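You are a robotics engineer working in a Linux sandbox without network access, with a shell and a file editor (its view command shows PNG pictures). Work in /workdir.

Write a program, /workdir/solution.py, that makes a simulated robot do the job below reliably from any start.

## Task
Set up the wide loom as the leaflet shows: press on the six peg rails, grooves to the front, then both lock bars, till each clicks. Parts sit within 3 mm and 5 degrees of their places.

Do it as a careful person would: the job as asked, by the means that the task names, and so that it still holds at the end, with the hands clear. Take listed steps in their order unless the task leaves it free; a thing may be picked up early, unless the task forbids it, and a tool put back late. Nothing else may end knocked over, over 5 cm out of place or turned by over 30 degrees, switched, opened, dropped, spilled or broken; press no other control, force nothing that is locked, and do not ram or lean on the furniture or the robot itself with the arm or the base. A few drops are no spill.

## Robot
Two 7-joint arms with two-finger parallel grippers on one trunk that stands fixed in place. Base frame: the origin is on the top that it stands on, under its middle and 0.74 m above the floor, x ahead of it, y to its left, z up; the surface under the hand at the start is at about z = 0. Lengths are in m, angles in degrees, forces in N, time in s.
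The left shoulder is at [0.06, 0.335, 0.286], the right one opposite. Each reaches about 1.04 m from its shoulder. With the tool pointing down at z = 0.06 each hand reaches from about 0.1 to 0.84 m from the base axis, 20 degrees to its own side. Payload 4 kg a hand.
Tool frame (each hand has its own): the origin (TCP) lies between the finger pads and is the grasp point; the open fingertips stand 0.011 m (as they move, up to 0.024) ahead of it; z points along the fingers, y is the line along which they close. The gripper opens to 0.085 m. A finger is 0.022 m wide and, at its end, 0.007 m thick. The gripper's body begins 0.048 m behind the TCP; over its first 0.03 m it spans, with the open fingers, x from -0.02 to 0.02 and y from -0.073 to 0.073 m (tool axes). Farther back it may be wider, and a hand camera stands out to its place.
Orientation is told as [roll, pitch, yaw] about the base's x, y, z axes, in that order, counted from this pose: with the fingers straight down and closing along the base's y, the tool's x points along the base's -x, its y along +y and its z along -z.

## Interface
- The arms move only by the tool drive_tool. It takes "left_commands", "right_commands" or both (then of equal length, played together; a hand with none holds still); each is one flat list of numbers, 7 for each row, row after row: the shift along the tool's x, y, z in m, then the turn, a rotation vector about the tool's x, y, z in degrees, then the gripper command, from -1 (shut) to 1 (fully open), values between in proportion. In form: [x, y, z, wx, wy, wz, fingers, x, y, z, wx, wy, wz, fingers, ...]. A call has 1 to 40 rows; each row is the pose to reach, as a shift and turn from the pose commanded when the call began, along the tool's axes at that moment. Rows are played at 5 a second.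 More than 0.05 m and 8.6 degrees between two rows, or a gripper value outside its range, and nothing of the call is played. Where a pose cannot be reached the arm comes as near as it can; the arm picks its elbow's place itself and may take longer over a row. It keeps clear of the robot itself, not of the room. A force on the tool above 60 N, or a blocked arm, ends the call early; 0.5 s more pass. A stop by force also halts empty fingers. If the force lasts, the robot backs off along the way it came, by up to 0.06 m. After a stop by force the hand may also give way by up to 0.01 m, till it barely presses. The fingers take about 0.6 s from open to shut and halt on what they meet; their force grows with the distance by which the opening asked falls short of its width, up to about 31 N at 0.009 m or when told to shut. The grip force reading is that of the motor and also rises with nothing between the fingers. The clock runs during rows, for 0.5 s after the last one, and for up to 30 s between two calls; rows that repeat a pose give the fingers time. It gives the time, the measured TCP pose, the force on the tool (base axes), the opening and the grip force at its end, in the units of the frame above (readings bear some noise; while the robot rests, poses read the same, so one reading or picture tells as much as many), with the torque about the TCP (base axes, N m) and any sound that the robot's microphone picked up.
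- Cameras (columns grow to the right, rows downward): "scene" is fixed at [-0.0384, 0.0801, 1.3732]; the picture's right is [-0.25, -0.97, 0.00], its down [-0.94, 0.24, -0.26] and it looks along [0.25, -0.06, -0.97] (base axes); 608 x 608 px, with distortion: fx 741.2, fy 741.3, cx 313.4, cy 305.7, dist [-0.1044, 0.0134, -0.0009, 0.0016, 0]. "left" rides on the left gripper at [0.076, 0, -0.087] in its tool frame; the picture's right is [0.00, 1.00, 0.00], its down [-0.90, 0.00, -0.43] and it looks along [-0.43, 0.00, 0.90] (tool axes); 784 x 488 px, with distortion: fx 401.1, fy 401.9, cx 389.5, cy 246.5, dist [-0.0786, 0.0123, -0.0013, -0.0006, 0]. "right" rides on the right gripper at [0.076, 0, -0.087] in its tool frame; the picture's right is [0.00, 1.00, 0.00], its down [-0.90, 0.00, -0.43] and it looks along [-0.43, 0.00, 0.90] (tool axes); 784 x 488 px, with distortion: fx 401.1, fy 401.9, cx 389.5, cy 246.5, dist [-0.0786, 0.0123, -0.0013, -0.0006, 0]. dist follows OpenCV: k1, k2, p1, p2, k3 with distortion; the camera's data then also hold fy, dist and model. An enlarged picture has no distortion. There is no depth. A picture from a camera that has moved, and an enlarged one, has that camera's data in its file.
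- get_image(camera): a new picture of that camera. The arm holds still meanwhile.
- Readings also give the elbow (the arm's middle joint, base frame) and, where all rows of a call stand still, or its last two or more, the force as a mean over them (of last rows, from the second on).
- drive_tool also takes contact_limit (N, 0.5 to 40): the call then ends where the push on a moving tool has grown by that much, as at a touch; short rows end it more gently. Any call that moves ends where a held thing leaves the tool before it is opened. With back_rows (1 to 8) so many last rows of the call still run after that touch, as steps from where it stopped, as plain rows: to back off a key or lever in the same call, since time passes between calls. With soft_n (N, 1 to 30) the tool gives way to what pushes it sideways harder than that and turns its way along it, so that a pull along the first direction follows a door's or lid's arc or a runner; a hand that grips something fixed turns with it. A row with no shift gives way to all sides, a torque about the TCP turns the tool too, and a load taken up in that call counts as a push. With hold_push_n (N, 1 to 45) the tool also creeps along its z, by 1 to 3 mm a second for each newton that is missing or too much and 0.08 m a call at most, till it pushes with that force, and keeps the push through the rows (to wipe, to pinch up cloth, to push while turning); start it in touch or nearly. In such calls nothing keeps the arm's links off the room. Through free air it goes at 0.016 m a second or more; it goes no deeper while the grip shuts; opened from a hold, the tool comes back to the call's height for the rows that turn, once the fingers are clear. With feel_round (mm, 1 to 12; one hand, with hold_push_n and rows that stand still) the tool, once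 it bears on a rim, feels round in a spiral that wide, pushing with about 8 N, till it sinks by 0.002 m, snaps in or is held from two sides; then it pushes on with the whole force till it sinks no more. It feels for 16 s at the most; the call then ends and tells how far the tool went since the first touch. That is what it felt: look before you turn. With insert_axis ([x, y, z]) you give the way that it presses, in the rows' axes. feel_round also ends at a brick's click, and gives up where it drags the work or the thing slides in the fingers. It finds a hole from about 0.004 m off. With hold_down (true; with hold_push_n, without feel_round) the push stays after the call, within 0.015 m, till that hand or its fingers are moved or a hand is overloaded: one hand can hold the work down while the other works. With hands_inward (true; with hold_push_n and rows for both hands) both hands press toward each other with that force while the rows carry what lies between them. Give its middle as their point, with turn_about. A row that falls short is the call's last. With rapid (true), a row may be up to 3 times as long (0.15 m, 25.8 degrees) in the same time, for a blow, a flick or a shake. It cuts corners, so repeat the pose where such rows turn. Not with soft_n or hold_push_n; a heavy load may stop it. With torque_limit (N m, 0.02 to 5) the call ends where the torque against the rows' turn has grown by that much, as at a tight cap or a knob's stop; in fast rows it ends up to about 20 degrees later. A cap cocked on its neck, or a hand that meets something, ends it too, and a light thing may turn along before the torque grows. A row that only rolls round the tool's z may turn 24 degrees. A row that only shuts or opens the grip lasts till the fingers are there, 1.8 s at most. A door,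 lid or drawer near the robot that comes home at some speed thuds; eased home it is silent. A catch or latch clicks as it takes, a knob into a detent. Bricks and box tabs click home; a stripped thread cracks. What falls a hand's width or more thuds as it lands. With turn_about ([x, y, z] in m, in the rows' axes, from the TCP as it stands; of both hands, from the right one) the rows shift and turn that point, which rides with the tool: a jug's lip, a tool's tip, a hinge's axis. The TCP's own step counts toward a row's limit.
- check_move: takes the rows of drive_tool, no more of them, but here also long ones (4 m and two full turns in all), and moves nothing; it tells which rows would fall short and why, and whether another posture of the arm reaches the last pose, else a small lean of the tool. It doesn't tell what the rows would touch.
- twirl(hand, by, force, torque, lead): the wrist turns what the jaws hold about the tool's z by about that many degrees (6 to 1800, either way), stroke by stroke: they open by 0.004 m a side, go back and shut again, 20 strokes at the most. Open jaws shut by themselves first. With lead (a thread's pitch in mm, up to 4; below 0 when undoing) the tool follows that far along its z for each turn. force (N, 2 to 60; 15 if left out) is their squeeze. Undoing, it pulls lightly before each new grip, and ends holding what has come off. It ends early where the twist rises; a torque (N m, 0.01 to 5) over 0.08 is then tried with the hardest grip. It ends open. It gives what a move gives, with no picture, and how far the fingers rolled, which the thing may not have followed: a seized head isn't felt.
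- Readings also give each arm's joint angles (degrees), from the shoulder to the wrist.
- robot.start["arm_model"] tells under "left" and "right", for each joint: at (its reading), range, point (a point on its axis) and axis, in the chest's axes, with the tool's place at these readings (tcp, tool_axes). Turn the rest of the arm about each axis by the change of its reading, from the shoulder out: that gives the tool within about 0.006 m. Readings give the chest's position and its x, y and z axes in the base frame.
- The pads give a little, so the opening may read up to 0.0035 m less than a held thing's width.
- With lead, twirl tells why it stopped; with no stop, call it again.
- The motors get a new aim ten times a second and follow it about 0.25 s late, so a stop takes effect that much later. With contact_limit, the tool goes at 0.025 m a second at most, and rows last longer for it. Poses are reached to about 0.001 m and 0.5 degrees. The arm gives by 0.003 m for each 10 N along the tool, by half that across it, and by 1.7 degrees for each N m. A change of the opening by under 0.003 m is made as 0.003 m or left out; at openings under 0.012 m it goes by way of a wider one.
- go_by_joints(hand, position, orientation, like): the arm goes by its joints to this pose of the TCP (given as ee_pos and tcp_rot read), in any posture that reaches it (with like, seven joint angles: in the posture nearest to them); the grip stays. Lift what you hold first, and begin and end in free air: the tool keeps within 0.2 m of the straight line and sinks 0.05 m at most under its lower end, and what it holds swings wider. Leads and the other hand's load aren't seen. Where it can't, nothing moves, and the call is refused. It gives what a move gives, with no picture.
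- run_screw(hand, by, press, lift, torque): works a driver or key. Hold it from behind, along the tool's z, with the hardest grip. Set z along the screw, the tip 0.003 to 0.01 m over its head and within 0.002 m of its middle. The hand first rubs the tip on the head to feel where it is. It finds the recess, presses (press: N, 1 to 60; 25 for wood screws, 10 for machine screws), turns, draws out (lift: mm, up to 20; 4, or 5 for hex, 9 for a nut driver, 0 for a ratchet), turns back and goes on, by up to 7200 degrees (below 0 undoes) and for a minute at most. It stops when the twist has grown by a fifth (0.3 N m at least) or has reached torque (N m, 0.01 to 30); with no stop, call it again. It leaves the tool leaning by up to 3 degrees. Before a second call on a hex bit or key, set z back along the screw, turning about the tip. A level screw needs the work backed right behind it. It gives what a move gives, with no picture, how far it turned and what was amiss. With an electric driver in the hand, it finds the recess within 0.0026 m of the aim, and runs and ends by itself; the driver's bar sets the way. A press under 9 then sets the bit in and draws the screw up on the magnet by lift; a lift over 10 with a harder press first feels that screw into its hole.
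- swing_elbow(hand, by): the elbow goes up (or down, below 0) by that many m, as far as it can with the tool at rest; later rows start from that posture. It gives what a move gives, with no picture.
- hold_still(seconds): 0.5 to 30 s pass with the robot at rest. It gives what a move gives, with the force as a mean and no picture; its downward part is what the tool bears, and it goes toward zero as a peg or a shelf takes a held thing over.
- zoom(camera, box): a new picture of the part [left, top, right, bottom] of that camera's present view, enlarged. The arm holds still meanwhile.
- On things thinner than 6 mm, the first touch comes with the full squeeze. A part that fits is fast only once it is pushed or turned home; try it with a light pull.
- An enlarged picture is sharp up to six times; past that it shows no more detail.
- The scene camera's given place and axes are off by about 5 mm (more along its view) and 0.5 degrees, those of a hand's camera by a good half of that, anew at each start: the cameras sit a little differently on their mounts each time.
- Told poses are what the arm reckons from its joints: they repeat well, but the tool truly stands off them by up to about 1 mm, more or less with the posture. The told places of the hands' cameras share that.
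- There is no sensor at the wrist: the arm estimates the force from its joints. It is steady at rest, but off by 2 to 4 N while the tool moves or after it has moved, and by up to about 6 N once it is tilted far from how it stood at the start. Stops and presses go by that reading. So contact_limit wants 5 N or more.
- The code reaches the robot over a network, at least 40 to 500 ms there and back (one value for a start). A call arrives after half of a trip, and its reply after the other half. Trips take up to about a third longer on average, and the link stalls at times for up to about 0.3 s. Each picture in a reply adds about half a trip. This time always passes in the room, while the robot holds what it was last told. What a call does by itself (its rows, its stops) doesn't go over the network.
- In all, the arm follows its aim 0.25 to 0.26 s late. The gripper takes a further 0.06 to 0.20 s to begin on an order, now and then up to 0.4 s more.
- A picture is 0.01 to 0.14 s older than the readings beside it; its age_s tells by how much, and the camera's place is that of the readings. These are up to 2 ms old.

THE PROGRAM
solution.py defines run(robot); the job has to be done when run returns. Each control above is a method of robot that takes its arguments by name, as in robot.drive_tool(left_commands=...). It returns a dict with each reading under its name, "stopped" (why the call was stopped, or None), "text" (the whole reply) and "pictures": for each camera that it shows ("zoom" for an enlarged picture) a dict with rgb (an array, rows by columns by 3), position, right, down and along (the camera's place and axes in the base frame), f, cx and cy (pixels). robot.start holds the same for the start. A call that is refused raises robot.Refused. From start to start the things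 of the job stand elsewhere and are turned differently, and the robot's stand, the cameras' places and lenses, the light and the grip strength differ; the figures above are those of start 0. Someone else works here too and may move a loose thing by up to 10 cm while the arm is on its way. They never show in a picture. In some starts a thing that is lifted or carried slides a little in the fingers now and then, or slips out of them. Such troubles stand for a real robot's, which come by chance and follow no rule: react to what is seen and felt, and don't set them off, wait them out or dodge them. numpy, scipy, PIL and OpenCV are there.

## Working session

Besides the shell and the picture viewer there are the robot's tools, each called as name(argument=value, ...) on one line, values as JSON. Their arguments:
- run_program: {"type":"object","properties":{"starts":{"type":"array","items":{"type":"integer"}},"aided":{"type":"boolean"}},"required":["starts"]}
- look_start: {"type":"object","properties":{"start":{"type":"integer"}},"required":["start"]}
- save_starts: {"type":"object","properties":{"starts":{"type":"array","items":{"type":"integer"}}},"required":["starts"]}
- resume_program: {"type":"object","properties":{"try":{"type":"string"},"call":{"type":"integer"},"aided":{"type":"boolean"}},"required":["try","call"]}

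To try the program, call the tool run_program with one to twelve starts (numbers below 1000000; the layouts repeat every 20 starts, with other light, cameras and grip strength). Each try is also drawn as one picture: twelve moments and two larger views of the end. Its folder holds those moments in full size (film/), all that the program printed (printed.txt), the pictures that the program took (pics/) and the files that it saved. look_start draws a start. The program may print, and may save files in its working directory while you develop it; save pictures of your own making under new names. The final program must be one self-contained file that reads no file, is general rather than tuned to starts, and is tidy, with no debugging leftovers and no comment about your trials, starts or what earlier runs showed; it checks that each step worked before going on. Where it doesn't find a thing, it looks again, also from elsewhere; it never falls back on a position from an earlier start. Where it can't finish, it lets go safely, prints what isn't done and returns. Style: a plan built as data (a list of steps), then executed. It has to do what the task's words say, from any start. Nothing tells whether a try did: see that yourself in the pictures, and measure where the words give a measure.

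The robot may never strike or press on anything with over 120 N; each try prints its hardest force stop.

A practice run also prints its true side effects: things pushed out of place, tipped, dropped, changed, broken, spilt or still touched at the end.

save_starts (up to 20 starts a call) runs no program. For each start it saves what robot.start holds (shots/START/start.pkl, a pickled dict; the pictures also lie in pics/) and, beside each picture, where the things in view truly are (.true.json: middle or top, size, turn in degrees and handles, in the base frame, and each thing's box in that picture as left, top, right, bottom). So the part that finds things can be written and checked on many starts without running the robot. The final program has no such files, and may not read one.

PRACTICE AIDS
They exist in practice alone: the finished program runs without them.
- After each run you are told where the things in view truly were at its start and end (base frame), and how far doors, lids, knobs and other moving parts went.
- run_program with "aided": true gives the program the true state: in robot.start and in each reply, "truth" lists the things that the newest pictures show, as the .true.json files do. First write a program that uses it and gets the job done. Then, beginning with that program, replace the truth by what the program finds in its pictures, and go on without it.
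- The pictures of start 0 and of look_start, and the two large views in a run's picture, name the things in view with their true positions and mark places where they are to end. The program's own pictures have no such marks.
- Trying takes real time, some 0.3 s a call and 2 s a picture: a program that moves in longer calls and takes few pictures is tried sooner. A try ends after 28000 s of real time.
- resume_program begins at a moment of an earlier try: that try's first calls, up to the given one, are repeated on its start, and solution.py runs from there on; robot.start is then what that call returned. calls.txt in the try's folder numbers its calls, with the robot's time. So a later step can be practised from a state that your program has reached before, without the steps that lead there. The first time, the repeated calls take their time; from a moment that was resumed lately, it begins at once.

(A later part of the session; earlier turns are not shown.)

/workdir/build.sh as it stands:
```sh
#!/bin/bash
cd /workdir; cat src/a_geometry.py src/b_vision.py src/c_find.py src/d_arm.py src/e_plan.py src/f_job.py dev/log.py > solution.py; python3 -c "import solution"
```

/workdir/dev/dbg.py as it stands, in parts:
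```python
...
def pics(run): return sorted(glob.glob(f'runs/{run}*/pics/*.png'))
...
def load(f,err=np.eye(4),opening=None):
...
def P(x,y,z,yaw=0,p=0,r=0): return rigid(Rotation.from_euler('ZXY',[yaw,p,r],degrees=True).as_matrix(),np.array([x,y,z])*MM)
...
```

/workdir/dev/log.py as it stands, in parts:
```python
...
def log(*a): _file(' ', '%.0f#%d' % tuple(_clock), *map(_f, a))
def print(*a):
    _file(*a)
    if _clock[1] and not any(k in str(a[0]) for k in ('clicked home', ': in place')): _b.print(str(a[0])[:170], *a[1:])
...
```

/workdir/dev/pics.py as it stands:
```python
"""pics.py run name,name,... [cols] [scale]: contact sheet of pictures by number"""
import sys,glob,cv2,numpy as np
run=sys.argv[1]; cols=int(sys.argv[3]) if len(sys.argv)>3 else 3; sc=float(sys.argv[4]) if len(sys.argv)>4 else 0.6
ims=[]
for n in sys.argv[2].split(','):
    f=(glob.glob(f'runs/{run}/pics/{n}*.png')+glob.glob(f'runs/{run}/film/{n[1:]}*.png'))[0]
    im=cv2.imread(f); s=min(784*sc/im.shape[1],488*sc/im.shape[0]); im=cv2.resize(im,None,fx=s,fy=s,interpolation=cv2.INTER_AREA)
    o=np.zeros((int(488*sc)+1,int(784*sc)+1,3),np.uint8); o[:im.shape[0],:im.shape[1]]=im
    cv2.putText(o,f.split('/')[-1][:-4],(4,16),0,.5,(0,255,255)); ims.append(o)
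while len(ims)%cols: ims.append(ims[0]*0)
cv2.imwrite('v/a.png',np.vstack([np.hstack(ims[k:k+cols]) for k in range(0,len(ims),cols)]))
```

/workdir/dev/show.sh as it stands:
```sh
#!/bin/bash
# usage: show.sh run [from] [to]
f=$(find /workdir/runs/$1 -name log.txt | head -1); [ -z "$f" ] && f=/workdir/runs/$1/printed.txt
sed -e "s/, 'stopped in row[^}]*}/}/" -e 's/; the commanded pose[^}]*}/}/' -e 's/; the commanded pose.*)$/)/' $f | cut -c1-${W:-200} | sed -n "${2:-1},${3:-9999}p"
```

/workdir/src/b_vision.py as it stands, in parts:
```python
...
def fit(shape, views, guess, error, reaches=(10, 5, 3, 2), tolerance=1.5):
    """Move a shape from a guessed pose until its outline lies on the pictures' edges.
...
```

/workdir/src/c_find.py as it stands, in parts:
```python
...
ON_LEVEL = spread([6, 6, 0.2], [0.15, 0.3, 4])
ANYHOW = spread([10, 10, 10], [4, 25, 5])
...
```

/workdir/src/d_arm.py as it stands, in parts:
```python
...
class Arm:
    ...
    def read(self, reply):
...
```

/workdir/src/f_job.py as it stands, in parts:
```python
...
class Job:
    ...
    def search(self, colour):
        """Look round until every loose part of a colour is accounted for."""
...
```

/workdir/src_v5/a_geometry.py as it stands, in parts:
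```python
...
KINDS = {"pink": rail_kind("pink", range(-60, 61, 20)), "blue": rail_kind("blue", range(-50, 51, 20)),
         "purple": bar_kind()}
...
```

save_starts(starts=[240,241,242,243,244,245,246,247,248,249,250,251,252,253,254,255,256,257,258,259])

```text
shots/240: start.pkl, pics/000_scene.true.json, pics/000_right.true.json, pics/000_left.true.json
shots/241: start.pkl, pics/000_scene.true.json, pics/000_right.true.json, pics/000_left.true.json
shots/242: start.pkl, pics/000_scene.true.json, pics/000_right.true.json, pics/000_left.true.json
shots/243: start.pkl, pics/000_scene.true.json, pics/000_right.true.json, pics/000_left.true.json
shots/244: start.pkl, pics/000_scene.true.json, pics/000_right.true.json, pics/000_left.true.json
shots/245: start.pkl, pics/000_scene.true.json, pics/000_right.true.json, pics/000_left.true.json
shots/246: start.pkl, pics/000_scene.true.json, pics/000_right.true.json, pics/000_left.true.json
shots/247: start.pkl, pics/000_scene.true.json, pics/000_right.true.json, pics/000_left.true.json
shots/248: start.pkl, pics/000_scene.true.json, pics/000_right.true.json, pics/000_left.true.json
shots/249: start.pkl, pics/000_scene.true.json, pics/000_right.true.json, pics/000_left.true.json
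shots/250: start.pkl, pics/000_scene.true.json, pics/000_right.true.json, pics/000_left.true.json
shots/251: start.pkl, pics/000_scene.true.json, pics/000_right.true.json, pics/000_left.true.json
shots/252: start.pkl, pics/000_scene.true.json, pics/000_right.true.json, pics/000_left.true.json
shots/253: start.pkl, pics/000_scene.true.json, pics/000_right.true.json, pics/000_left.true.json
shots/254: start.pkl, pics/000_scene.true.json, pics/000_right.true.json, pics/000_left.true.json
shots/255: start.pkl, pics/000_scene.true.json, pics/000_right.true.json, pics/000_left.true.json
shots/256: start.pkl, pics/000_scene.true.json, pics/000_right.true.json, pics/000_left.true.json
shots/257: start.pkl, pics/000_scene.true.json, pics/000_right.true.json, pics/000_left.true.json
shots/258: start.pkl, pics/000_scene.true.json, pics/000_right.true.json, pics/000_left.true.json
shots/259: start.pkl, pics/000_scene.true.json, pics/000_right.true.json, pics/000_left.true.json
```

save_starts(starts=[260,261,262,263,264,265,266,267,268,269,270,271,272,273,274,275,276,277,278,279])

```text
shots/260: start.pkl, pics/000_scene.true.json, pics/000_right.true.json, pics/000_left.true.json
shots/261: start.pkl, pics/000_scene.true.json, pics/000_right.true.json, pics/000_left.true.json
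shots/262: start.pkl, pics/000_scene.true.json, pics/000_right.true.json, pics/000_left.true.json
shots/263: start.pkl, pics/000_scene.true.json, pics/000_right.true.json, pics/000_left.true.json
shots/264: start.pkl, pics/000_scene.true.json, pics/000_right.true.json, pics/000_left.true.json
shots/265: start.pkl, pics/000_scene.true.json, pics/000_right.true.json, pics/000_left.true.json
shots/266: start.pkl, pics/000_scene.true.json, pics/000_right.true.json, pics/000_left.true.json
shots/267: start.pkl, pics/000_scene.true.json, pics/000_right.true.json, pics/000_left.true.json
shots/268: start.pkl, pics/000_scene.true.json, pics/000_right.true.json, pics/000_left.true.json
shots/269: start.pkl, pics/000_scene.true.json, pics/000_right.true.json, pics/000_left.true.json
shots/270: start.pkl, pics/000_scene.true.json, pics/000_right.true.json, pics/000_left.true.json
shots/271: start.pkl, pics/000_scene.true.json, pics/000_right.true.json, pics/000_left.true.json
shots/272: start.pkl, pics/000_scene.true.json, pics/000_right.true.json, pics/000_left.true.json
shots/273: start.pkl, pics/000_scene.true.json, pics/000_right.true.json, pics/000_left.true.json
shots/274: start.pkl, pics/000_scene.true.json, pics/000_right.true.json, pics/000_left.true.json
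shots/275: start.pkl, pics/000_scene.true.json, pics/000_right.true.json, pics/000_left.true.json
shots/276: start.pkl, pics/000_scene.true.json, pics/000_right.true.json, pics/000_left.true.json
shots/277: start.pkl, pics/000_scene.true.json, pics/000_right.true.json, pics/000_left.true.json
shots/278: start.pkl, pics/000_scene.true.json, pics/000_right.true.json, pics/000_left.true.json
shots/279: start.pkl, pics/000_scene.true.json, pics/000_right.true.json, pics/000_left.true.json
```

save_starts(starts=[280,281,282,283,284,285,286,287,288,289,290,291,292,293,294,295,296,297,298,299])

```text
shots/280: start.pkl, pics/000_scene.true.json, pics/000_right.true.json, pics/000_left.true.json
shots/281: start.pkl, pics/000_scene.true.json, pics/000_right.true.json, pics/000_left.true.json
shots/282: start.pkl, pics/000_scene.true.json, pics/000_right.true.json, pics/000_left.true.json
shots/283: start.pkl, pics/000_scene.true.json, pics/000_right.true.json, pics/000_left.true.json
shots/284: start.pkl, pics/000_scene.true.json, pics/000_right.true.json, pics/000_left.true.json
shots/285: start.pkl, pics/000_scene.true.json, pics/000_right.true.json, pics/000_left.true.json
shots/286: start.pkl, pics/000_scene.true.json, pics/000_right.true.json, pics/000_left.true.json
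shots/287: start.pkl, pics/000_scene.true.json, pics/000_right.true.json, pics/000_left.true.json
shots/288: start.pkl, pics/000_scene.true.json, pics/000_right.true.json, pics/000_left.true.json
shots/289: start.pkl, pics/000_scene.true.json, pics/000_right.true.json, pics/000_left.true.json
shots/290: start.pkl, pics/000_scene.true.json, pics/000_right.true.json, pics/000_left.true.json
shots/291: start.pkl, pics/000_scene.true.json, pics/000_right.true.json, pics/000_left.true.json
shots/292: start.pkl, pics/000_scene.true.json, pics/000_right.true.json, pics/000_left.true.json
shots/293: start.pkl, pics/000_scene.true.json, pics/000_right.true.json, pics/000_left.true.json
shots/294: start.pkl, pics/000_scene.true.json, pics/000_right.true.json, pics/000_left.true.json
shots/295: start.pkl, pics/000_scene.true.json, pics/000_right.true.json, pics/000_left.true.json
shots/296: start.pkl, pics/000_scene.true.json, pics/000_right.true.json, pics/000_left.true.json
shots/297: start.pkl, pics/000_scene.true.json, pics/000_right.true.json, pics/000_left.true.json
shots/298: start.pkl, pics/000_scene.true.json, pics/000_right.true.json, pics/000_left.true.json
shots/299: start.pkl, pics/000_scene.true.json, pics/000_right.true.json, pics/000_left.true.json
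```

save_starts(starts=[300,301,302,303,304,305,306,307,308,309,310,311,312,313,314,315,316,317,318,319])

```text
shots/300: start.pkl, pics/000_scene.true.json, pics/000_right.true.json, pics/000_left.true.json
shots/301: start.pkl, pics/000_scene.true.json, pics/000_right.true.json, pics/000_left.true.json
shots/302: start.pkl, pics/000_scene.true.json, pics/000_right.true.json, pics/000_left.true.json
shots/303: start.pkl, pics/000_scene.true.json, pics/000_right.true.json, pics/000_left.true.json
shots/304: start.pkl, pics/000_scene.true.json, pics/000_right.true.json, pics/000_left.true.json
shots/305: start.pkl, pics/000_scene.true.json, pics/000_right.true.json, pics/000_left.true.json
shots/306: start.pkl, pics/000_scene.true.json, pics/000_right.true.json, pics/000_left.true.json
shots/307: start.pkl, pics/000_scene.true.json, pics/000_right.true.json, pics/000_left.true.json
shots/308: start.pkl, pics/000_scene.true.json, pics/000_right.true.json, pics/000_left.true.json
shots/309: start.pkl, pics/000_scene.true.json, pics/000_right.true.json, pics/000_left.true.json
shots/310: start.pkl, pics/000_scene.true.json, pics/000_right.true.json, pics/000_left.true.json
shots/311: start.pkl, pics/000_scene.true.json, pics/000_right.true.json, pics/000_left.true.json
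shots/312: start.pkl, pics/000_scene.true.json, pics/000_right.true.json, pics/000_left.true.json
shots/313: start.pkl, pics/000_scene.true.json, pics/000_right.true.json, pics/000_left.true.json
shots/314: start.pkl, pics/000_scene.true.json, pics/000_right.true.json, pics/000_left.true.json
shots/315: start.pkl, pics/000_scene.true.json, pics/000_right.true.json, pics/000_left.true.json
shots/316: start.pkl, pics/000_scene.true.json, pics/000_right.true.json, pics/000_left.true.json
shots/317: start.pkl, pics/000_scene.true.json, pics/000_right.true.json, pics/000_left.true.json
shots/318: start.pkl, pics/000_scene.true.json, pics/000_right.true.json, pics/000_left.true.json
shots/319: start.pkl, pics/000_scene.true.json, pics/000_right.true.json, pics/000_left.true.json
```

```bash
cd /workdir && cat > dev/expo.py <<'EOF'
import sys,glob,cv2,numpy as np
for n in ('left','right','scene'):
    rows=[]
    for d in sorted(glob.glob('shots/*')+['runs/025_start%d'%s for s in (101,103,110,115,117,126)]):
        im=cv2.imread(f'{d}/pics/000_{n}.png')
        if im is None: continue
        g=im[:300].reshape(-1,3).astype(float); fing=np.median(im[440:,:60].astype(float))
        rows.append((np.percentile(g.mean(1),60), np.mean(g.min(1)>250), fing, d.split('/')[-1]))
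    rows.sort()
    print(n,len(rows),'bright',' '.join('%s:%.0f/%.2f/%.0f'%(r[3],*r[:3]) for r in sorted(rows,key=lambda r:(-round(r[1],2),-r[0]))[:12]))
    print('   dark',' '.join('%s:%.0f/%.2f/%.0f'%(r[3],*r[:3]) for r in rows[:6]))
EOF
python3 dev/expo.py
```

```text
left 146 bright 273:249/0.37/39 025_start126:243/0.28/37 5:244/0.26/32 289:225/0.15/31 244:245/0.14/42 207:237/0.14/38 239:196/0.12/32 280:195/0.09/37 8:231/0.08/38 0:230/0.06/34 308:229/0.02/34 252:213/0.02/23
   dark 225:105/0.00/7 17:141/0.00/23 297:141/0.00/21 257:144/0.00/22 260:147/0.00/22 279:153/0.00/19
right 146 bright 025_start101:192/0.00/25 207:186/0.00/37 253:182/0.00/34 232:178/0.00/35 217:177/0.00/36 222:177/0.00/32 314:177/0.00/38 283:176/0.00/28 311:176/0.00/43 244:174/0.00/36 218:174/0.00/31 221:173/0.00/28
   dark 10:111/0.00/19 319:112/0.00/19 025_start126:117/0.00/20 304:119/0.00/12 252:120/0.00/19 266:123/0.00/23
scene 146 bright 313:189/0.07/175 226:190/0.06/124 274:189/0.05/135 14:182/0.04/134 318:172/0.04/156 12:203/0.03/251 282:183/0.03/168 251:175/0.03/46 272:187/0.02/156 294:180/0.02/48 025_start115:178/0.02/144 257:170/0.02/223
   dark 17:130/0.00/120 312:136/0.00/183 6:136/0.00/182 16:140/0.00/120 19:140/0.00/122 266:140/0.00/195
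```

```bash
cd /workdir && ./build.sh
```

```text
(no output)
```

run_program(starts=[273,289,244,207,239,225])

```text
start 273: the program ran to its end; ended at 678 s after 363 calls; force stops 0; side effects: none; picture: runs/034_start273/film.png
truly, at the start (base frame, m): wide loom plate middle [0.311, 0.023, 0.017], turned 2.0 degrees; pink peg rail middle [0.275, 0.201, 0.019], turned -89.0 degrees; blue peg rail middle [0.272, 0.331, 0.019], turned -89.0 degrees; pink peg rail middle [0.283, -0.243, 0.019], turned -82.0 degrees; blue peg rail middle [0.274, 0.266, 0.019], turned -89.0 degrees; pink peg rail middle [0.269, -0.163, 0.014], turned -93.0 degrees; blue peg rail middle [0.292, -0.307, 0.019], turned -82.0 degrees; purple lock bar middle [0.407, 0.269, 0.021], turned -89.0 degrees; purple lock bar middle [0.414, -0.224, 0.021], turned -82.0 degrees; wide loom leaflet middle [0.57, 0.025, 0.133], turned -90.0 degrees; right rail board middle [0.31, -0.239, 0.004], turned -82.0 degrees; left rail board middle [0.302, 0.267, 0.004], turned -89.0 degrees
truly, at the end (base frame, m): wide loom plate middle [0.311, 0.023, 0.017], turned 2.0 degrees; pink peg rail middle [0.356, 0.025, 0.027], turned 2.0 degrees; blue peg rail middle [0.386, 0.026, 0.027], turned 2.0 degrees; pink peg rail middle [0.296, 0.023, 0.027], turned 2.0 degrees; blue peg rail middle [0.326, 0.024, 0.027], turned 2.0 degrees; pink peg rail middle [0.236, 0.02, 0.027], turned 2.0 degrees; blue peg rail middle [0.266, 0.022, 0.027], turned 2.0 degrees; purple lock bar middle [0.308, 0.106, 0.033], turned -178.0 degrees; purple lock bar middle [0.314, -0.06, 0.033], turned -178.0 degrees; yellow tie-dyed t-shirt middle [0.256, 0.571, 0.034], its own corners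 (two of the hem, then the upper outer ends) [[0.335, 0.579, 0.002], [0.264, 0.568, 0.001], [0.207, 0.669, 0.001], [0.31, 0.495, 0.001]], the middle of its top edge [0.168, 0.595, 0.008], 20% lying open; right rail board middle [0.31, -0.239, 0.004], turned -82.0 degrees
standing up a pink part
press on the pink rail in lane 1: the pink part slipped out of the fingers
press on the front lock bar: a purple part is not under the hand as expected
press on the front lock bar: a purple part is no longer to be seen where it was
press on the back lock bar: a purple part is not under the hand as expected
The loom is set up.
cpu 27.5 elbow [-0.3909, 0.4332]

start 289: the program ran to its end; ended at 739 s after 352 calls; force stops 0; side effects: none; picture: runs/034_start289/film.png
truly, at the start (base frame, m): wide loom plate middle [0.287, 0.024, 0.017], turned -94.0 degrees; pink peg rail middle [0.269, 0.215, 0.019], turned -85.0 degrees; blue peg rail middle [0.259, 0.357, 0.014], turned -35.0 degrees; pink peg rail middle [0.277, -0.262, 0.019], turned -88.0 degrees; blue peg rail middle [0.263, 0.28, 0.019], turned -85.0 degrees; pink peg rail middle [0.274, -0.197, 0.019], turned -88.0 degrees; blue peg rail middle [0.279, -0.327, 0.019], turned -88.0 degrees; purple lock bar middle [0.395, 0.292, 0.021], turned -85.0 degrees; purple lock bar middle [0.41, -0.258, 0.021], turned -88.0 degrees; wide loom leaflet middle [0.572, 0.024, 0.133], turned -90.0 degrees; left rail board middle [0.291, 0.283, 0.004], turned -85.0 degrees; right rail board middle [0.305, -0.261, 0.004], turned -88.0 degrees; yellow tie-dyed t-shirt middle [0.256, 0.571, 0.034], its own corners (two of the hem, then the upper outer ends) [[0.335, 0.579, 0.002], [0.264, 0.568, 0.001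], [0.207, 0.669, 0.001], [0.31, 0.495, 0.001]], the middle of its top edge [0.168, 0.595, 0.008], 20% lying open
truly, at the end (base frame, m): wide loom plate middle [0.288, 0.024, 0.017], turned -94.0 degrees; pink peg rail middle [0.293, 0.099, 0.027], turned -94.0 degrees; blue peg rail middle [0.291, 0.069, 0.027], turned -94.0 degrees; pink peg rail middle [0.285, -0.021, 0.027], turned -94.0 degrees; blue peg rail middle [0.287, 0.009, 0.027], turned -94.0 degrees; pink peg rail middle [0.289, 0.039, 0.027], turned -94.0 degrees; blue peg rail middle [0.283, -0.051, 0.027], turned -94.0 degrees; purple lock bar middle [0.205, 0.03, 0.033], turned -94.0 degrees; purple lock bar middle [0.371, 0.018, 0.033], turned -94.0 degrees; yellow tie-dyed t-shirt middle [0.256, 0.571, 0.034], its own corners (two of the hem, then the upper outer ends) [[0.335, 0.579, 0.002], [0.264, 0.568, 0.001], [0.207, 0.669, 0.001], [0.31, 0.495, 0.001]], the middle of its top edge [0.168, 0.595, 0.008], 20% lying open; right rail board middle [0.305, -0.261, 0.004], turned -88.0 degrees
standing up a blue part
press on the blue rail in lane 2: the blue part slipped out of the fingers
press on the front lock bar: the purple part slipped out of the fingers
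The loom is set up.
cpu 23.6 elbow [-0.4169, 0.4512]

start 244: the program ran to its end; ended at 824 s after 395 calls; force stops 0; side effects: none; picture: runs/034_start244/film.png
truly, at the start (base frame, m): wide loom plate middle [0.24, 0.076, 0.017], turned -101.0 degrees; pink peg rail middle [0.257, 0.275, 0.019], turned -89.0 degrees; blue peg rail middle [0.254, 0.405, 0.019], turned -89.0 degrees; pink peg rail middle [0.275, -0.225, 0.019], turned -93.0 degrees; blue peg rail middle [0.262, 0.327, 0.014], turned -102.0 degrees; pink peg rail middle [0.265, -0.156, 0.014], turned 88.0 degrees; blue peg rail middle [0.272, -0.29, 0.019], turned -93.0 degrees; purple lock bar middle [0.389, 0.343, 0.021], turned -89.0 degrees; purple lock bar middle [0.408, -0.231, 0.021], turned -93.0 degrees; wide loom leaflet middle [0.565, 0.063, 0.133], turned -89.0 degrees; right rail board middle [0.303, -0.226, 0.004], turned -93.0 degrees; left rail board middle [0.284, 0.341, 0.004], turned -89.0 degrees; yellow tie-dyed t-shirt middle [0.256, 0.621, 0.034], its own corners (two of the hem, then the upper outer ends) [[0.336, 0.629, 0.002], [0.264, 0.618, 0.001], [0.207, 0.719, 0.001], [0.311, 0.545, 0.001]], the middle of its top edge [0.168, 0.645, 0.008], 20% lying open
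truly, at the end (base frame, m): wide loom plate middle [0.241, 0.077, 0.017], turned -101.0 degrees; pink peg rail middle [0.255, 0.15, 0.027], turned -101.0 degrees; blue peg rail middle [0.249, 0.121, 0.027], turned -101.0 degrees; pink peg rail middle [0.232, 0.032, 0.027], turned -101.0 degrees; blue peg rail middle [0.238, 0.062, 0.027], turned -101.0 degrees; pink peg rail middle [0.243, 0.091, 0.027], turned -101.0 degrees; blue peg rail middle [0.226, 0.003, 0.027], turned -101.0 degrees; purple lock bar middle [0.322, 0.061, 0.033], turned 79.0 degrees; purple lock bar middle [0.159, 0.092, 0.033], turned -101.0 degrees; yellow tie-dyed t-shirt middle [0.256, 0.621, 0.034], its own corners (two of the hem, then the upper outer ends) [[0.336, 0.629, 0.002], [0.264, 0.618, 0.001], [0.207, 0.719, 0.001], [0.311, 0.545, 0.001]], the middle of its top edge [0.168, 0.645, 0.008], 20% lying open; right rail board middle [0.303, -0.226, 0.004], turned -93.0 degrees; left rail board middle [0.284, 0.341, 0.004], turned -89.0 degrees
press on the pink rail in lane 1: the pink part slipped out of the fingers
standing up a pink part
standing up a pink part
press on the pink rail in lane 5: the pink part slipped out of the fingers
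standing up a blue part
The loom is set up.
cpu 29.6 elbow [-0.4289, 0.428]

start 207: the program ran to its end; ended at 493 s after 275 calls; force stops 0; side effects: none; picture: runs/034_start207/film.png
truly, at the start (base frame, m): wide loom plate middle [0.296, 0.082, 0.017], turned -94.0 degrees; pink peg rail middle [0.292, 0.272, 0.019], turned -95.0 degrees; blue peg rail middle [0.303, 0.402, 0.019], turned -95.0 degrees; pink peg rail middle [0.317, -0.18, 0.019], turned -90.0 degrees; blue peg rail middle [0.297, 0.337, 0.019], turned -95.0 degrees; pink peg rail middle [0.317, -0.115, 0.019], turned -90.0 degrees; blue peg rail middle [0.317, -0.245, 0.019], turned -90.0 degrees; purple lock bar middle [0.43, 0.326, 0.021], turned -95.0 degrees; purple lock bar middle [0.45, -0.18, 0.021], turned -90.0 degrees; right rail board middle [0.345, -0.18, 0.004], turned -90.0 degrees; wide loom leaflet middle [0.605, 0.143, 0.133], turned -91.0 degrees; left rail board middle [0.325, 0.335, 0.004], turned -95.0 degrees; yellow tie-dyed t-shirt middle [0.306, 0.621, 0.034], its own corners (two of the hem, then the upper outer ends) [[0.385, 0.629, 0.002], [0.314, 0.618, 0.001], [0.257, 0.719, 0.001], [0.36, 0.545, 0.001]], the middle of its top edge [0.218, 0.645, 0.008], 20% lying open
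truly, at the end (base frame, m): wide loom plate middle [0.296, 0.082, 0.017], turned -94.0 degrees; pink peg rail middle [0.301, 0.157, 0.027], turned -94.0 degrees; blue peg rail middle [0.299, 0.127, 0.027], turned -94.0 degrees; pink peg rail middle [0.294, 0.037, 0.027], turned -94.0 degrees; blue peg rail middle [0.296, 0.067, 0.027], turned -94.0 degrees; pink peg rail middle [0.297, 0.097, 0.027], turned -94.0 degrees; blue peg rail middle [0.292, 0.007, 0.027], turned -94.0 degrees; purple lock bar middle [0.214, 0.087, 0.033], turned 86.0 degrees; purple lock bar middle [0.379, 0.077, 0.033], turned -94.0 degrees; yellow tie-dyed t-shirt middle [0.306, 0.621, 0.034], its own corners (two of the hem, then the upper outer ends) [[0.385, 0.629, 0.002], [0.314, 0.618, 0.001], [0.257, 0.719, 0.001], [0.36, 0.545, 0.001]], the middle of its top edge [0.218, 0.645, 0.008], 20% lying open; right rail board middle [0.345, -0.18, 0.004], turned -90.0 degrees; left rail board middle [0.325, 0.335, 0.004], turned -95.0 degrees
The loom is set up.
cpu 18.4 elbow [-0.371, 0.5531]

start 239: the program ran to its end; ended at 553 s after 292 calls; force stops 0; side effects: none; picture: runs/034_start239/film.png
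truly, at the start (base frame, m): wide loom plate middle [0.313, 0.085, 0.017], turned -90.0 degrees; pink peg rail middle [0.312, 0.262, 0.019], turned -92.0 degrees; blue peg rail middle [0.316, 0.392, 0.019], turned -92.0 degrees; pink peg rail middle [0.33, -0.169, 0.019], turned -85.0 degrees; blue peg rail middle [0.314, 0.327, 0.019], turned -92.0 degrees; pink peg rail middle [0.312, -0.106, 0.014], turned -61.0 degrees; blue peg rail middle [0.336, -0.234, 0.019], turned -85.0 degrees; purple lock bar middle [0.447, 0.322, 0.021], turned -92.0 degrees; purple lock bar middle [0.463, -0.158, 0.021], turned -85.0 degrees; left rail board middle [0.342, 0.326, 0.004], turned -92.0 degrees; wide loom leaflet middle [0.617, 0.077, 0.133], turned -91.0 degrees; right rail board middle [0.358, -0.167, 0.004], turned -85.0 degrees; yellow tie-dyed t-shirt middle [0.306, 0.621, 0.034], its own corners (two of the hem, then the upper outer ends) [[0.386, 0.629, 0.002], [0.314, 0.618, 0.001], [0.257, 0.719, 0.001], [0.361, 0.545, 0.001]], the middle of its top edge [0.218, 0.645, 0.008], 20% lying open
truly, at the end (base frame, m): wide loom plate middle [0.314, 0.084, 0.017], turned -90.0 degrees; pink peg rail middle [0.313, 0.159, 0.027], turned -90.0 degrees; blue peg rail middle [0.313, 0.129, 0.027], turned -90.0 degrees; pink peg rail middle [0.314, 0.039, 0.027], turned -90.0 degrees; blue peg rail middle [0.314, 0.069, 0.027], turned -90.0 degrees; pink peg rail middle [0.314, 0.099, 0.027], turned -90.0 degrees; blue peg rail middle [0.314, 0.009, 0.027], turned -90.0 degrees; purple lock bar middle [0.231, 0.084, 0.033], turned 90.0 degrees; purple lock bar middle [0.397, 0.085, 0.033], turned -90.0 degrees; yellow tie-dyed t-shirt middle [0.306, 0.621,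 0.034], its own corners (two of the hem, then the upper outer ends) [[0.386, 0.629, 0.002], [0.314, 0.618, 0.001], [0.257, 0.719, 0.001], [0.361, 0.545, 0.001]], the middle of its top edge [0.218, 0.645, 0.008], 20% lying open; right rail board middle [0.358, -0.167, 0.004], turned -85.0 degrees; left rail board middle [0.342, 0.326, 0.004], turned -92.0 degrees
standing up a pink part
The loom is set up.
cpu 19.8 elbow [-0.423, 0.5131]

start 225: the program ran to its end; ended at 562 s after 282 calls; force stops 0; side effects: none; picture: runs/034_start225/film.png
truly, at the start (base frame, m): wide loom plate middle [0.267, 0.176, 0.017], turned -93.0 degrees; pink peg rail middle [0.263, 0.377, 0.019], turned -83.0 degrees; blue peg rail middle [0.248, 0.506, 0.019], turned -83.0 degrees; pink peg rail middle [0.279, -0.074, 0.019], turned -90.0 degrees; blue peg rail middle [0.256, 0.442, 0.019], turned -83.0 degrees; pink peg rail middle [0.279, -0.009, 0.019], turned -90.0 degrees; blue peg rail middle [0.278, -0.139, 0.019], turned -90.0 degrees; purple lock bar middle [0.388, 0.458, 0.021], turned -83.0 degrees; purple lock bar middle [0.412, -0.075, 0.021], turned -90.0 degrees; yellow tie-dyed t-shirt middle [0.256, 0.721, 0.034], its own corners (two of the hem, then the upper outer ends) [[0.335, 0.729, 0.002], [0.264, 0.718, 0.001], [0.207, 0.819, 0.001], [0.31, 0.645, 0.001]], the middle of its top edge [0.168, 0.745, 0.008], 20% lying open; right rail board middle [0.307, -0.074, 0.004], turned -90.0 degrees; wide loom leaflet middle [0.558, 0.253, 0.133], turned -88.0 degrees; left rail board middle [0.283, 0.445, 0.004], turned -83.0 degrees
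truly, at the end (base frame, m): wide loom plate middle [0.268, 0.177, 0.017], turned -93.0 degrees; pink peg rail middle [0.266, 0.132, 0.027], turned -93.0 degrees; blue peg rail middle [0.27, 0.222, 0.027], turned -93.0 degrees; pink peg rail middle [0.269, 0.192, 0.027], turned -93.0 degrees; blue peg rail middle [0.267, 0.162, 0.027], turned -93.0 degrees; pink peg rail middle [0.272, 0.252, 0.027], turned -93.0 degrees; blue peg rail middle [0.265, 0.102, 0.027], turned -93.0 degrees; purple lock bar middle [0.351, 0.173, 0.033], turned 87.0 degrees; purple lock bar middle [0.185, 0.181, 0.033], turned -93.0 degrees; yellow tie-dyed t-shirt middle [0.256, 0.721, 0.034], its own corners (two of the hem, then the upper outer ends) [[0.335, 0.729, 0.002], [0.264, 0.718, 0.001], [0.207, 0.819, 0.001], [0.31, 0.645, 0.001]], the middle of its top edge [0.168, 0.745, 0.008], 20% lying open; left rail board middle [0.283, 0.445, 0.004], turned -83.0 degrees; right rail board middle [0.307, -0.074, 0.004], turned -90.0 degrees
The loom is set up.
cpu 19.9 elbow [-0.3561, 0.509]
```

```bash
cd /workdir && W=160 dev/show.sh 034_start273 | grep -B6 -A6 -E "not under|no longer" | cut -c1-150; for s in 273 289 244 207 239 225; do echo $s; dev/show.sh 034_start$s | grep -E "(examining|pick|load|plate|sighting|board) " | grep -E "\[m0\.[0-5]|m0\.6[0-5]|None" | cut -c1-70 | head -12; done
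```

```text
blue rail in lane 6: clicked home
  484#258 examining [m1.00 q0.02 n312] <0.3 1.1 -0.5|y0.0 p-0.0 r1.1>
  487#260 examining [m0.99 q0.11 n661] <-0.1 -0.4 0.4|y-0.1 p-0.1 r-0.9>
  487#260 examined purple 2 0 <415.5 -224.6 8.0|y7.9 p0.0 r0.0>
  492#262 straighten right [-15.0, 30.3, -48.2, 113.3, 29.4, 49.2, 48.7] <411.6 -202.2 139.7|y-82.1 p0.0 r-179.6> <411.6 -202.2 139.7|y-82.1 p0.0 r-17
  496#265 pick right [m0.00 q2.25 n333] <0.0 0.0 0.0|y-0.0 p0.0 r0.0> <0.0 22.0 36.8|y-90.0 p0.0 r180.0> 0.01 1.008 1.227
press on the front lock bar: a purple part is not under the hand as expected
  499#268 examining [m0.00 q2.25 n311] <0.0 0.0 0.0|y-0.0 p0.0 r0.0>
  502#270 examining [m0.00 q2.25 n361] <0.0 0.0 8.0|y-0.0 p0.0 r0.0>
press on the front lock bar: a purple part is no longer to be seen where it was
  504#272 plate [m0.89 q0.53 n1147] <312.3 23.1 15.7|y2.1 p-0.1 r-0.1>
  504#272 new purple [m0.66 q0.97 n184] <350.5 -246.5 7.6|y5.2 p0.3 r-2.2>
  504#272 new purple [m0.62 q1.04 n152] <538.0 -100.0 12.2|y0.1 p-0.0 r46.9>
  508#273 straighten right [9.1, 14.9, 38.0, 109.3, -10.5, 59.4, 12.0] <399.6 -461.8 220.7|y158.6 p-0.0 r179.9> <399.6 -461.8 220.7|y158.6 p-0.0 r179.
  514#278 plate [m0.87 q0.59 n872] <312.2 23.0 15.1|y1.9 p-0.1 r-0.1>
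  514#278 new purple [m0.99 q0.21 n294] <350.2 -246.7 7.9|y5.6 p-0.1 r-0.9>
--
front lock bar: clicked home
  568#308 straighten right [9.0, 14.8, 38.2, 109.6, -10.9, 59.0, 13.0] <399.3 -462.6 219.7|y159.0 p-0.2 r-179.9> <399.3 -462.6 219.7|y159.0 p-0.2 r-17
  575#312 examining [m1.00 q0.02 n318] <-0.3 0.5 -1.4|y0.2 p-0.1 r-0.7>
  587#317 examining [m0.79 q1.03 n648] <-7.0 5.9 -11.6|y-0.2 p0.3 r-1.6>
  587#317 examined purple 2 0 <412.6 263.1 -5.2|y-178.7 p0.2 r-2.3>
  601#323 pick left [m0.02 q2.22 n328] <-0.6 -0.0 0.0|y0.5 p0.0 r0.0> <0.0 22.0 36.8|y-90.0 p0.0 r180.0> 0.01 1.008 10.73
press on the back lock bar: a purple part is not under the hand as expected
  604#326 examining [m0.99 q0.05 n315] <7.1 -7.4 10.5|y0.5 p-0.8 r0.2>
  618#332 examining [m0.46 q1.17 n646] <-9.8 6.4 -6.8|y-0.4 p0.6 r43.8>
  631#338 examining [m0.99 q0.15 n675] <1.1 1.2 2.4|y-0.5 p0.8 r1.6>
  631#338 examined purple 2 0 <404.8 269.2 8.0|y-178.8 p0.0 r0.0>
  634#340 pick left [m0.96 q0.16 n340] <-0.1 -0.2 0.0|y0.1 p0.1 r-0.0> <0.0 -22.0 36.8|y90.0 p0.0 r180.0> 0.01 1.008 1.292
  640#343 grip 0.01 [0.0001, -0.0002, 0.0004] [0.7, -0.8, 2.4]
273
  82#46 plate None None
  496#265 pick right [m0.00 q2.25 n333] <0.0 0.0 0.0|y-0.0 p0.0 r0.0> 
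  499#268 examining [m0.00 q2.25 n311] <0.0 0.0 0.0|y-0.0 p0.0 r0.0>
  502#270 examining [m0.00 q2.25 n361] <0.0 0.0 8.0|y-0.0 p0.0 r0.0>
  601#323 pick left [m0.02 q2.22 n328] <-0.6 -0.0 0.0|y0.5 p0.0 r0.0> 
  618#332 examining [m0.46 q1.17 n646] <-9.8 6.4 -6.8|y-0.4 p0.6 r43.8
289
  601#287 plate None None
244
  91#45 plate None None
207
239
225
  268#135 examining [m0.64 q0.73 n747] <-0.3 -0.1 0.5|y0.2 p0.4 r0.9>
  313#158 examining [m0.60 q0.77 n735] <-0.7 0.1 1.1|y0.3 p0.6 r1.2>
```

```bash
cd /workdir && ls runs/034_start273/pics | grep png | tail -22 | tr '\n' ' '; python3 - <<'EOF'
import glob,subprocess
n=[f.split('/')[-1][:3] for f in sorted(glob.glob('runs/034_start273/pics/*.png'))]
print(n[-12:]); subprocess.run(['python3','dev/pics.py','034_start273',','.join(n[-10:-4]),'2','0.8'])
EOF
```

```text
302_right.png 307_right.png 310_right.png 312_right.png 314_right.png 319_scene.png 321_right.png 323_right.png 325_right.png 330_right.png 336_right.png 339_right.png 357_left.png 362_right.png 369_left.png 372_left.png 378_right.png 384_left.png 387_left.png 393_left.png 395_left.png 407_left.png ['336', '339', '357', '362', '369', '372', '378', '384', '387', '393', '395', '407']
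```

View /workdir/v/a.png

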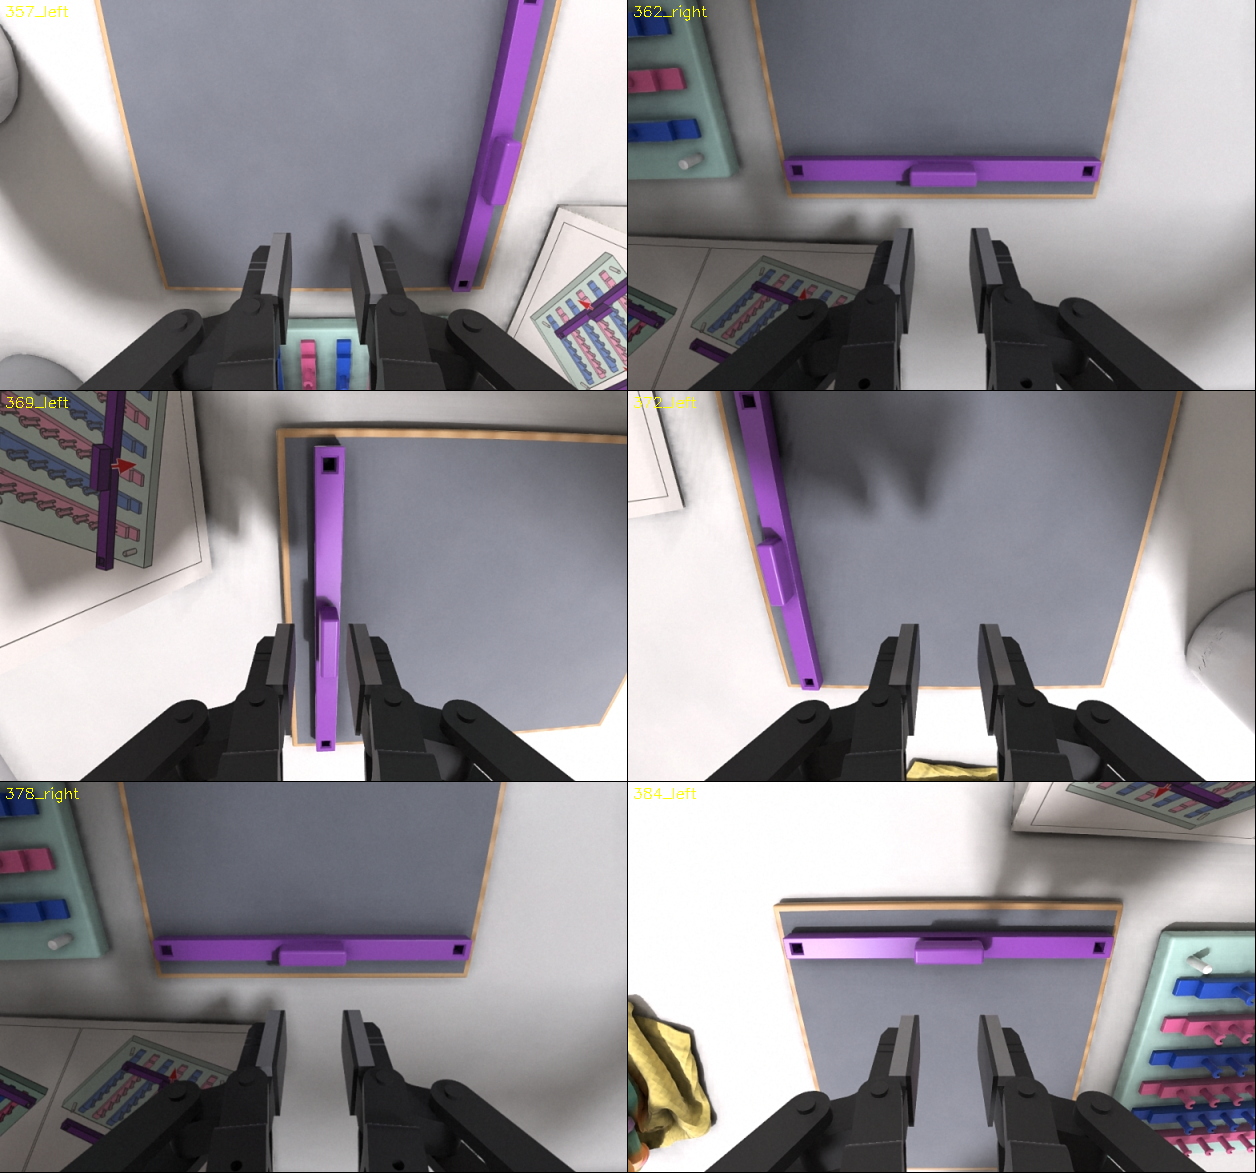

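```bash
cd /workdir && dev/show.sh 034_start273 | grep -E "mount|sighting"; python3 - <<'EOF'
import sys,re; sys.path.insert(0,'dev')
from dbg import *
L=open(glob.glob('runs/034_start273/**/log.txt',recursive=True)[0]).read()
M={n:P(*map(float,re.search(r'mount %s <(\S+) (\S+) (\S+)\|y(\S+) p(\S+) r(\S+)>'%n,L).groups())) for n in ('left','right')}
g=P(406,269,8,-178.8)
V={}
for n in ('357_left','362_right','369_left','372_left','378_right','384_left'):
    v=V[n]=load(f'runs/034_start273/pics/{n}.png',M[n[4:]],0.024)
    r=fit(KINDS['purple'].shape,[v],g,ANYHOW,(12,8,5,3,2)); r2=fit(KINDS['purple'].shape,[v],g,ON_LEVEL)
    print(n,F(v.pose),F(r),F(r.pose),F(r2),F(r2.pose))
for a,b in (('357_left','362_right'),('372_left','378_right'),('357_left','372_left')):
    r=fit(KINDS['purple'].shape,[V[a],V[b]],g,ANYHOW,(12,8,5,3,2)); print(a,b,F(r),F(r.pose))
EOF
```

```text
  19#9 sighting [m0.82 q0.51 n561]
  22#11 sighting [m0.85 q0.45 n568]
  25#13 sighting [m0.87 q0.42 n587]
  28#15 sighting [m0.86 q0.40 n597]
  28#15 mount right <-0.8 0.6 -4.7|y0.2 p0.0 r0.0> <311.6 22.7 16.0|y2.0 p0.0 r0.0> 0.5365
  55#30 sighting [m0.87 q0.42 n565]
  58#32 sighting [m0.86 q0.43 n647]
  61#34 sighting [m0.82 q0.48 n481]
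  64#36 sighting [m0.84 q0.44 n619]
  64#36 mount left <-2.7 -1.1 1.0|y0.1 p-0.1 r-0.4> <308.7 22.8 16.0|y2.1 p0.0 r0.0> 0.3306
357_left <290.5 335.3 204.1|y-178.7 p25.8 r179.6> [m0.99 q0.03 n320] <405.6 269.1 6.9|y-178.5 p-0.2 r-0.6> [m1.00 q0.03 n318] <404.9 269.4 8.0|y-178.6 p-0.0 r-0.1>
362_right <336.2 265.4 210.0|y-88.5 p25.3 r180.0> [m1.00 q0.04 n346] <407.9 269.2 7.7|y-178.7 p0.2 r-0.5> [m1.00 q0.05 n346] <407.9 269.1 7.9|y-178.7 p0.0 r-0.1>
369_left <420.9 164.9 176.2|y-0.2 p25.1 r-177.8> [m0.98 q0.21 n336] <404.3 269.3 4.4|y-178.9 p-1.8 r0.2> [m0.97 q0.30 n337] <404.7 268.8 7.9|y-178.7 p0.0 r-0.0>
372_left <304.8 193.4 204.0|y1.4 p25.3 r179.6> [m0.99 q0.04 n315] <405.4 270.1 5.9|y-178.3 p-0.6 r-2.1> [m0.98 q0.15 n316] <404.4 268.9 8.0|y-178.6 p-0.0 r-0.2>
378_right <336.2 267.7 209.2|y-88.8 p25.8 r179.8> [m1.00 q0.05 n348] <407.6 268.9 7.6|y-178.7 p0.2 r-0.4> [m1.00 q0.08 n348] <407.6 268.8 7.9|y-178.7 p0.0 r-0.1>
384_left <472.1 275.0 203.2|y91.0 p25.6 r179.9> [m1.00 q0.21 n361] <405.1 268.9 7.7|y-178.8 p0.1 r0.8> [m0.98 q0.21 n361] <405.1 268.9 8.0|y-178.9 p0.0 r0.1>
357_left 362_right [m0.89 q0.88 n648] <412.1 263.6 -4.0|y-178.7 p0.1 r-2.1>
372_left 378_right [m0.72 q1.44 n639] <413.2 277.7 -9.3|y-178.8 p0.5 r-3.9>
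357_left 372_left [m0.96 q0.28 n634] <404.0 269.7 9.0|y-178.5 p-0.5 r-1.0>
```

```bash
cd /workdir && python3 - <<'EOF'
import glob,re,numpy as np
seen=set()
for f in sorted(glob.glob('runs/0[123]*/**/log.txt',recursive=True)):
    L=open(f).read(); s=f.split('/')[1].split('_')[1]
    m=[re.findall(r'mount %s <[^>]*> <(\S+) (\S+) \S+\|y(\S+)'%n,L) for n in ('right','left')]
    if all(m) and s not in seen:
        seen.add(s); print(s[5:], (np.array(m[1][-1],float)-np.array(m[0][-1],float)).round(1).tolist(), end='; ')
print()
for f in sorted(glob.glob('runs/0[23]*/**/log.txt',recursive=True)):
    for l in open(f):
        m=re.search(r'examined (\w+) (\d) (\S+) <(\S+) (\S+) (\S+)\|y(\S+) p(\S+) r(\S+)>',l)
        if m and (int(m[2])!=2 or float(m[6]) not in (8.0,14.0,15.0,16.0,0.0)): print(f.split('/')[1], l.strip())
EOF
```

```text
10 [-1.8, 1.4, 0.0]; 13 [2.6, 1.4, 0.0]; 15 [2.4, 0.5, -0.1]; 17 [-1.1, 1.6, -0.1]; 2 [-2.6, -0.2, 0.0]; 6 [1.1, -2.2, 0.2]; 12 [-0.2, 2.5, 0.0]; 4 [-1.1, -1.6, -0.2]; 19 [-0.8, 1.6, -0.1]; 20 [1.3, -2.0, 0.0]; 32 [-1.1, -1.8, 0.1]; 33 [1.6, -0.4, -0.1]; 9 [1.7, 0.5, 0.0]; 11 [0.7, 0.6, 0.0]; 14 [0.6, -2.1, 0.2]; 16 [0.6, 2.8, -0.1]; 5 [-2.3, 1.6, -0.1]; 7 [0.0, 2.8, 0.2]; 8 [-1.9, -1.6, 0.0]; 18 [-1.4, 1.3, 0.1]; 24 [-1.0, -2.5, 0.0]; 3 [1.5, -0.5, -0.4]; 207 [0.6, 2.2, 0.0]; 225 [-0.3, 2.0, 0.2]; 239 [0.7, -1.5, 0.2]; 244 [-1.1, -1.9, -0.1]; 273 [-2.9, 0.1, 0.1]; 289 [2.2, 1.0, 0.1]; 
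021_start32 473#257 examined purple 2 0 <470.2 -211.2 11.6|y-176.8 p-0.2 r0.1>
022_start11 220#118 examined pink 2 0 <252.7 254.0 6.0|y-91.8 p0.0 r-90.0>
022_start11 262#139 examined pink 2 0 <268.2 -106.9 13.3|y-89.3 p0.0 r59.8>
022_start14 395#185 examined blue 2 98 <246.9 62.6 38.9|y-83.6 p0.0 r0.7>
022_start14 619#294 examined purple 2 0 <350.2 149.4 13.2|y12.9 p3.7 r-67.8>
022_start14 741#349 examined purple 2 0 <277.9 152.3 26.9|y-39.6 p-9.7 r-13.3>
022_start16 228#110 examined pink 2 0 <320.2 217.8 22.0|y-158.8 p0.0 r81.1>
022_start8 92#57 examined pink 2 0 <278.7 297.1 20.1|y-112.7 p4.2 r-102.5>
022_start8 331#167 examined pink 2 0 <292.8 -9.5 6.0|y-82.3 p0.0 r-90.0>
024_start18 127#79 examined pink 2 0 <314.9 201.0 22.0|y-95.3 p0.0 r-90.0>
028_start3 334#173 examined blue 3 83 <264.0 337.7 8.0|y-88.5 p0.0 r0.0>
028_start3 363#190 examined blue 3 -10 <266.0 272.8 8.0|y91.7 p0.0 r0.0>
028_start3 533#272 examined blue 2 49 <275.2 217.9 3.8|y-125.2 p0.3 r0.9>
034_start207 435#242 examined purple 2 0 <448.5 -179.4 12.4|y-179.6 p-0.6 r0.5>
034_start273 587#317 examined purple 2 0 <412.6 263.1 -5.2|y-178.7 p0.2 r-2.3>
```

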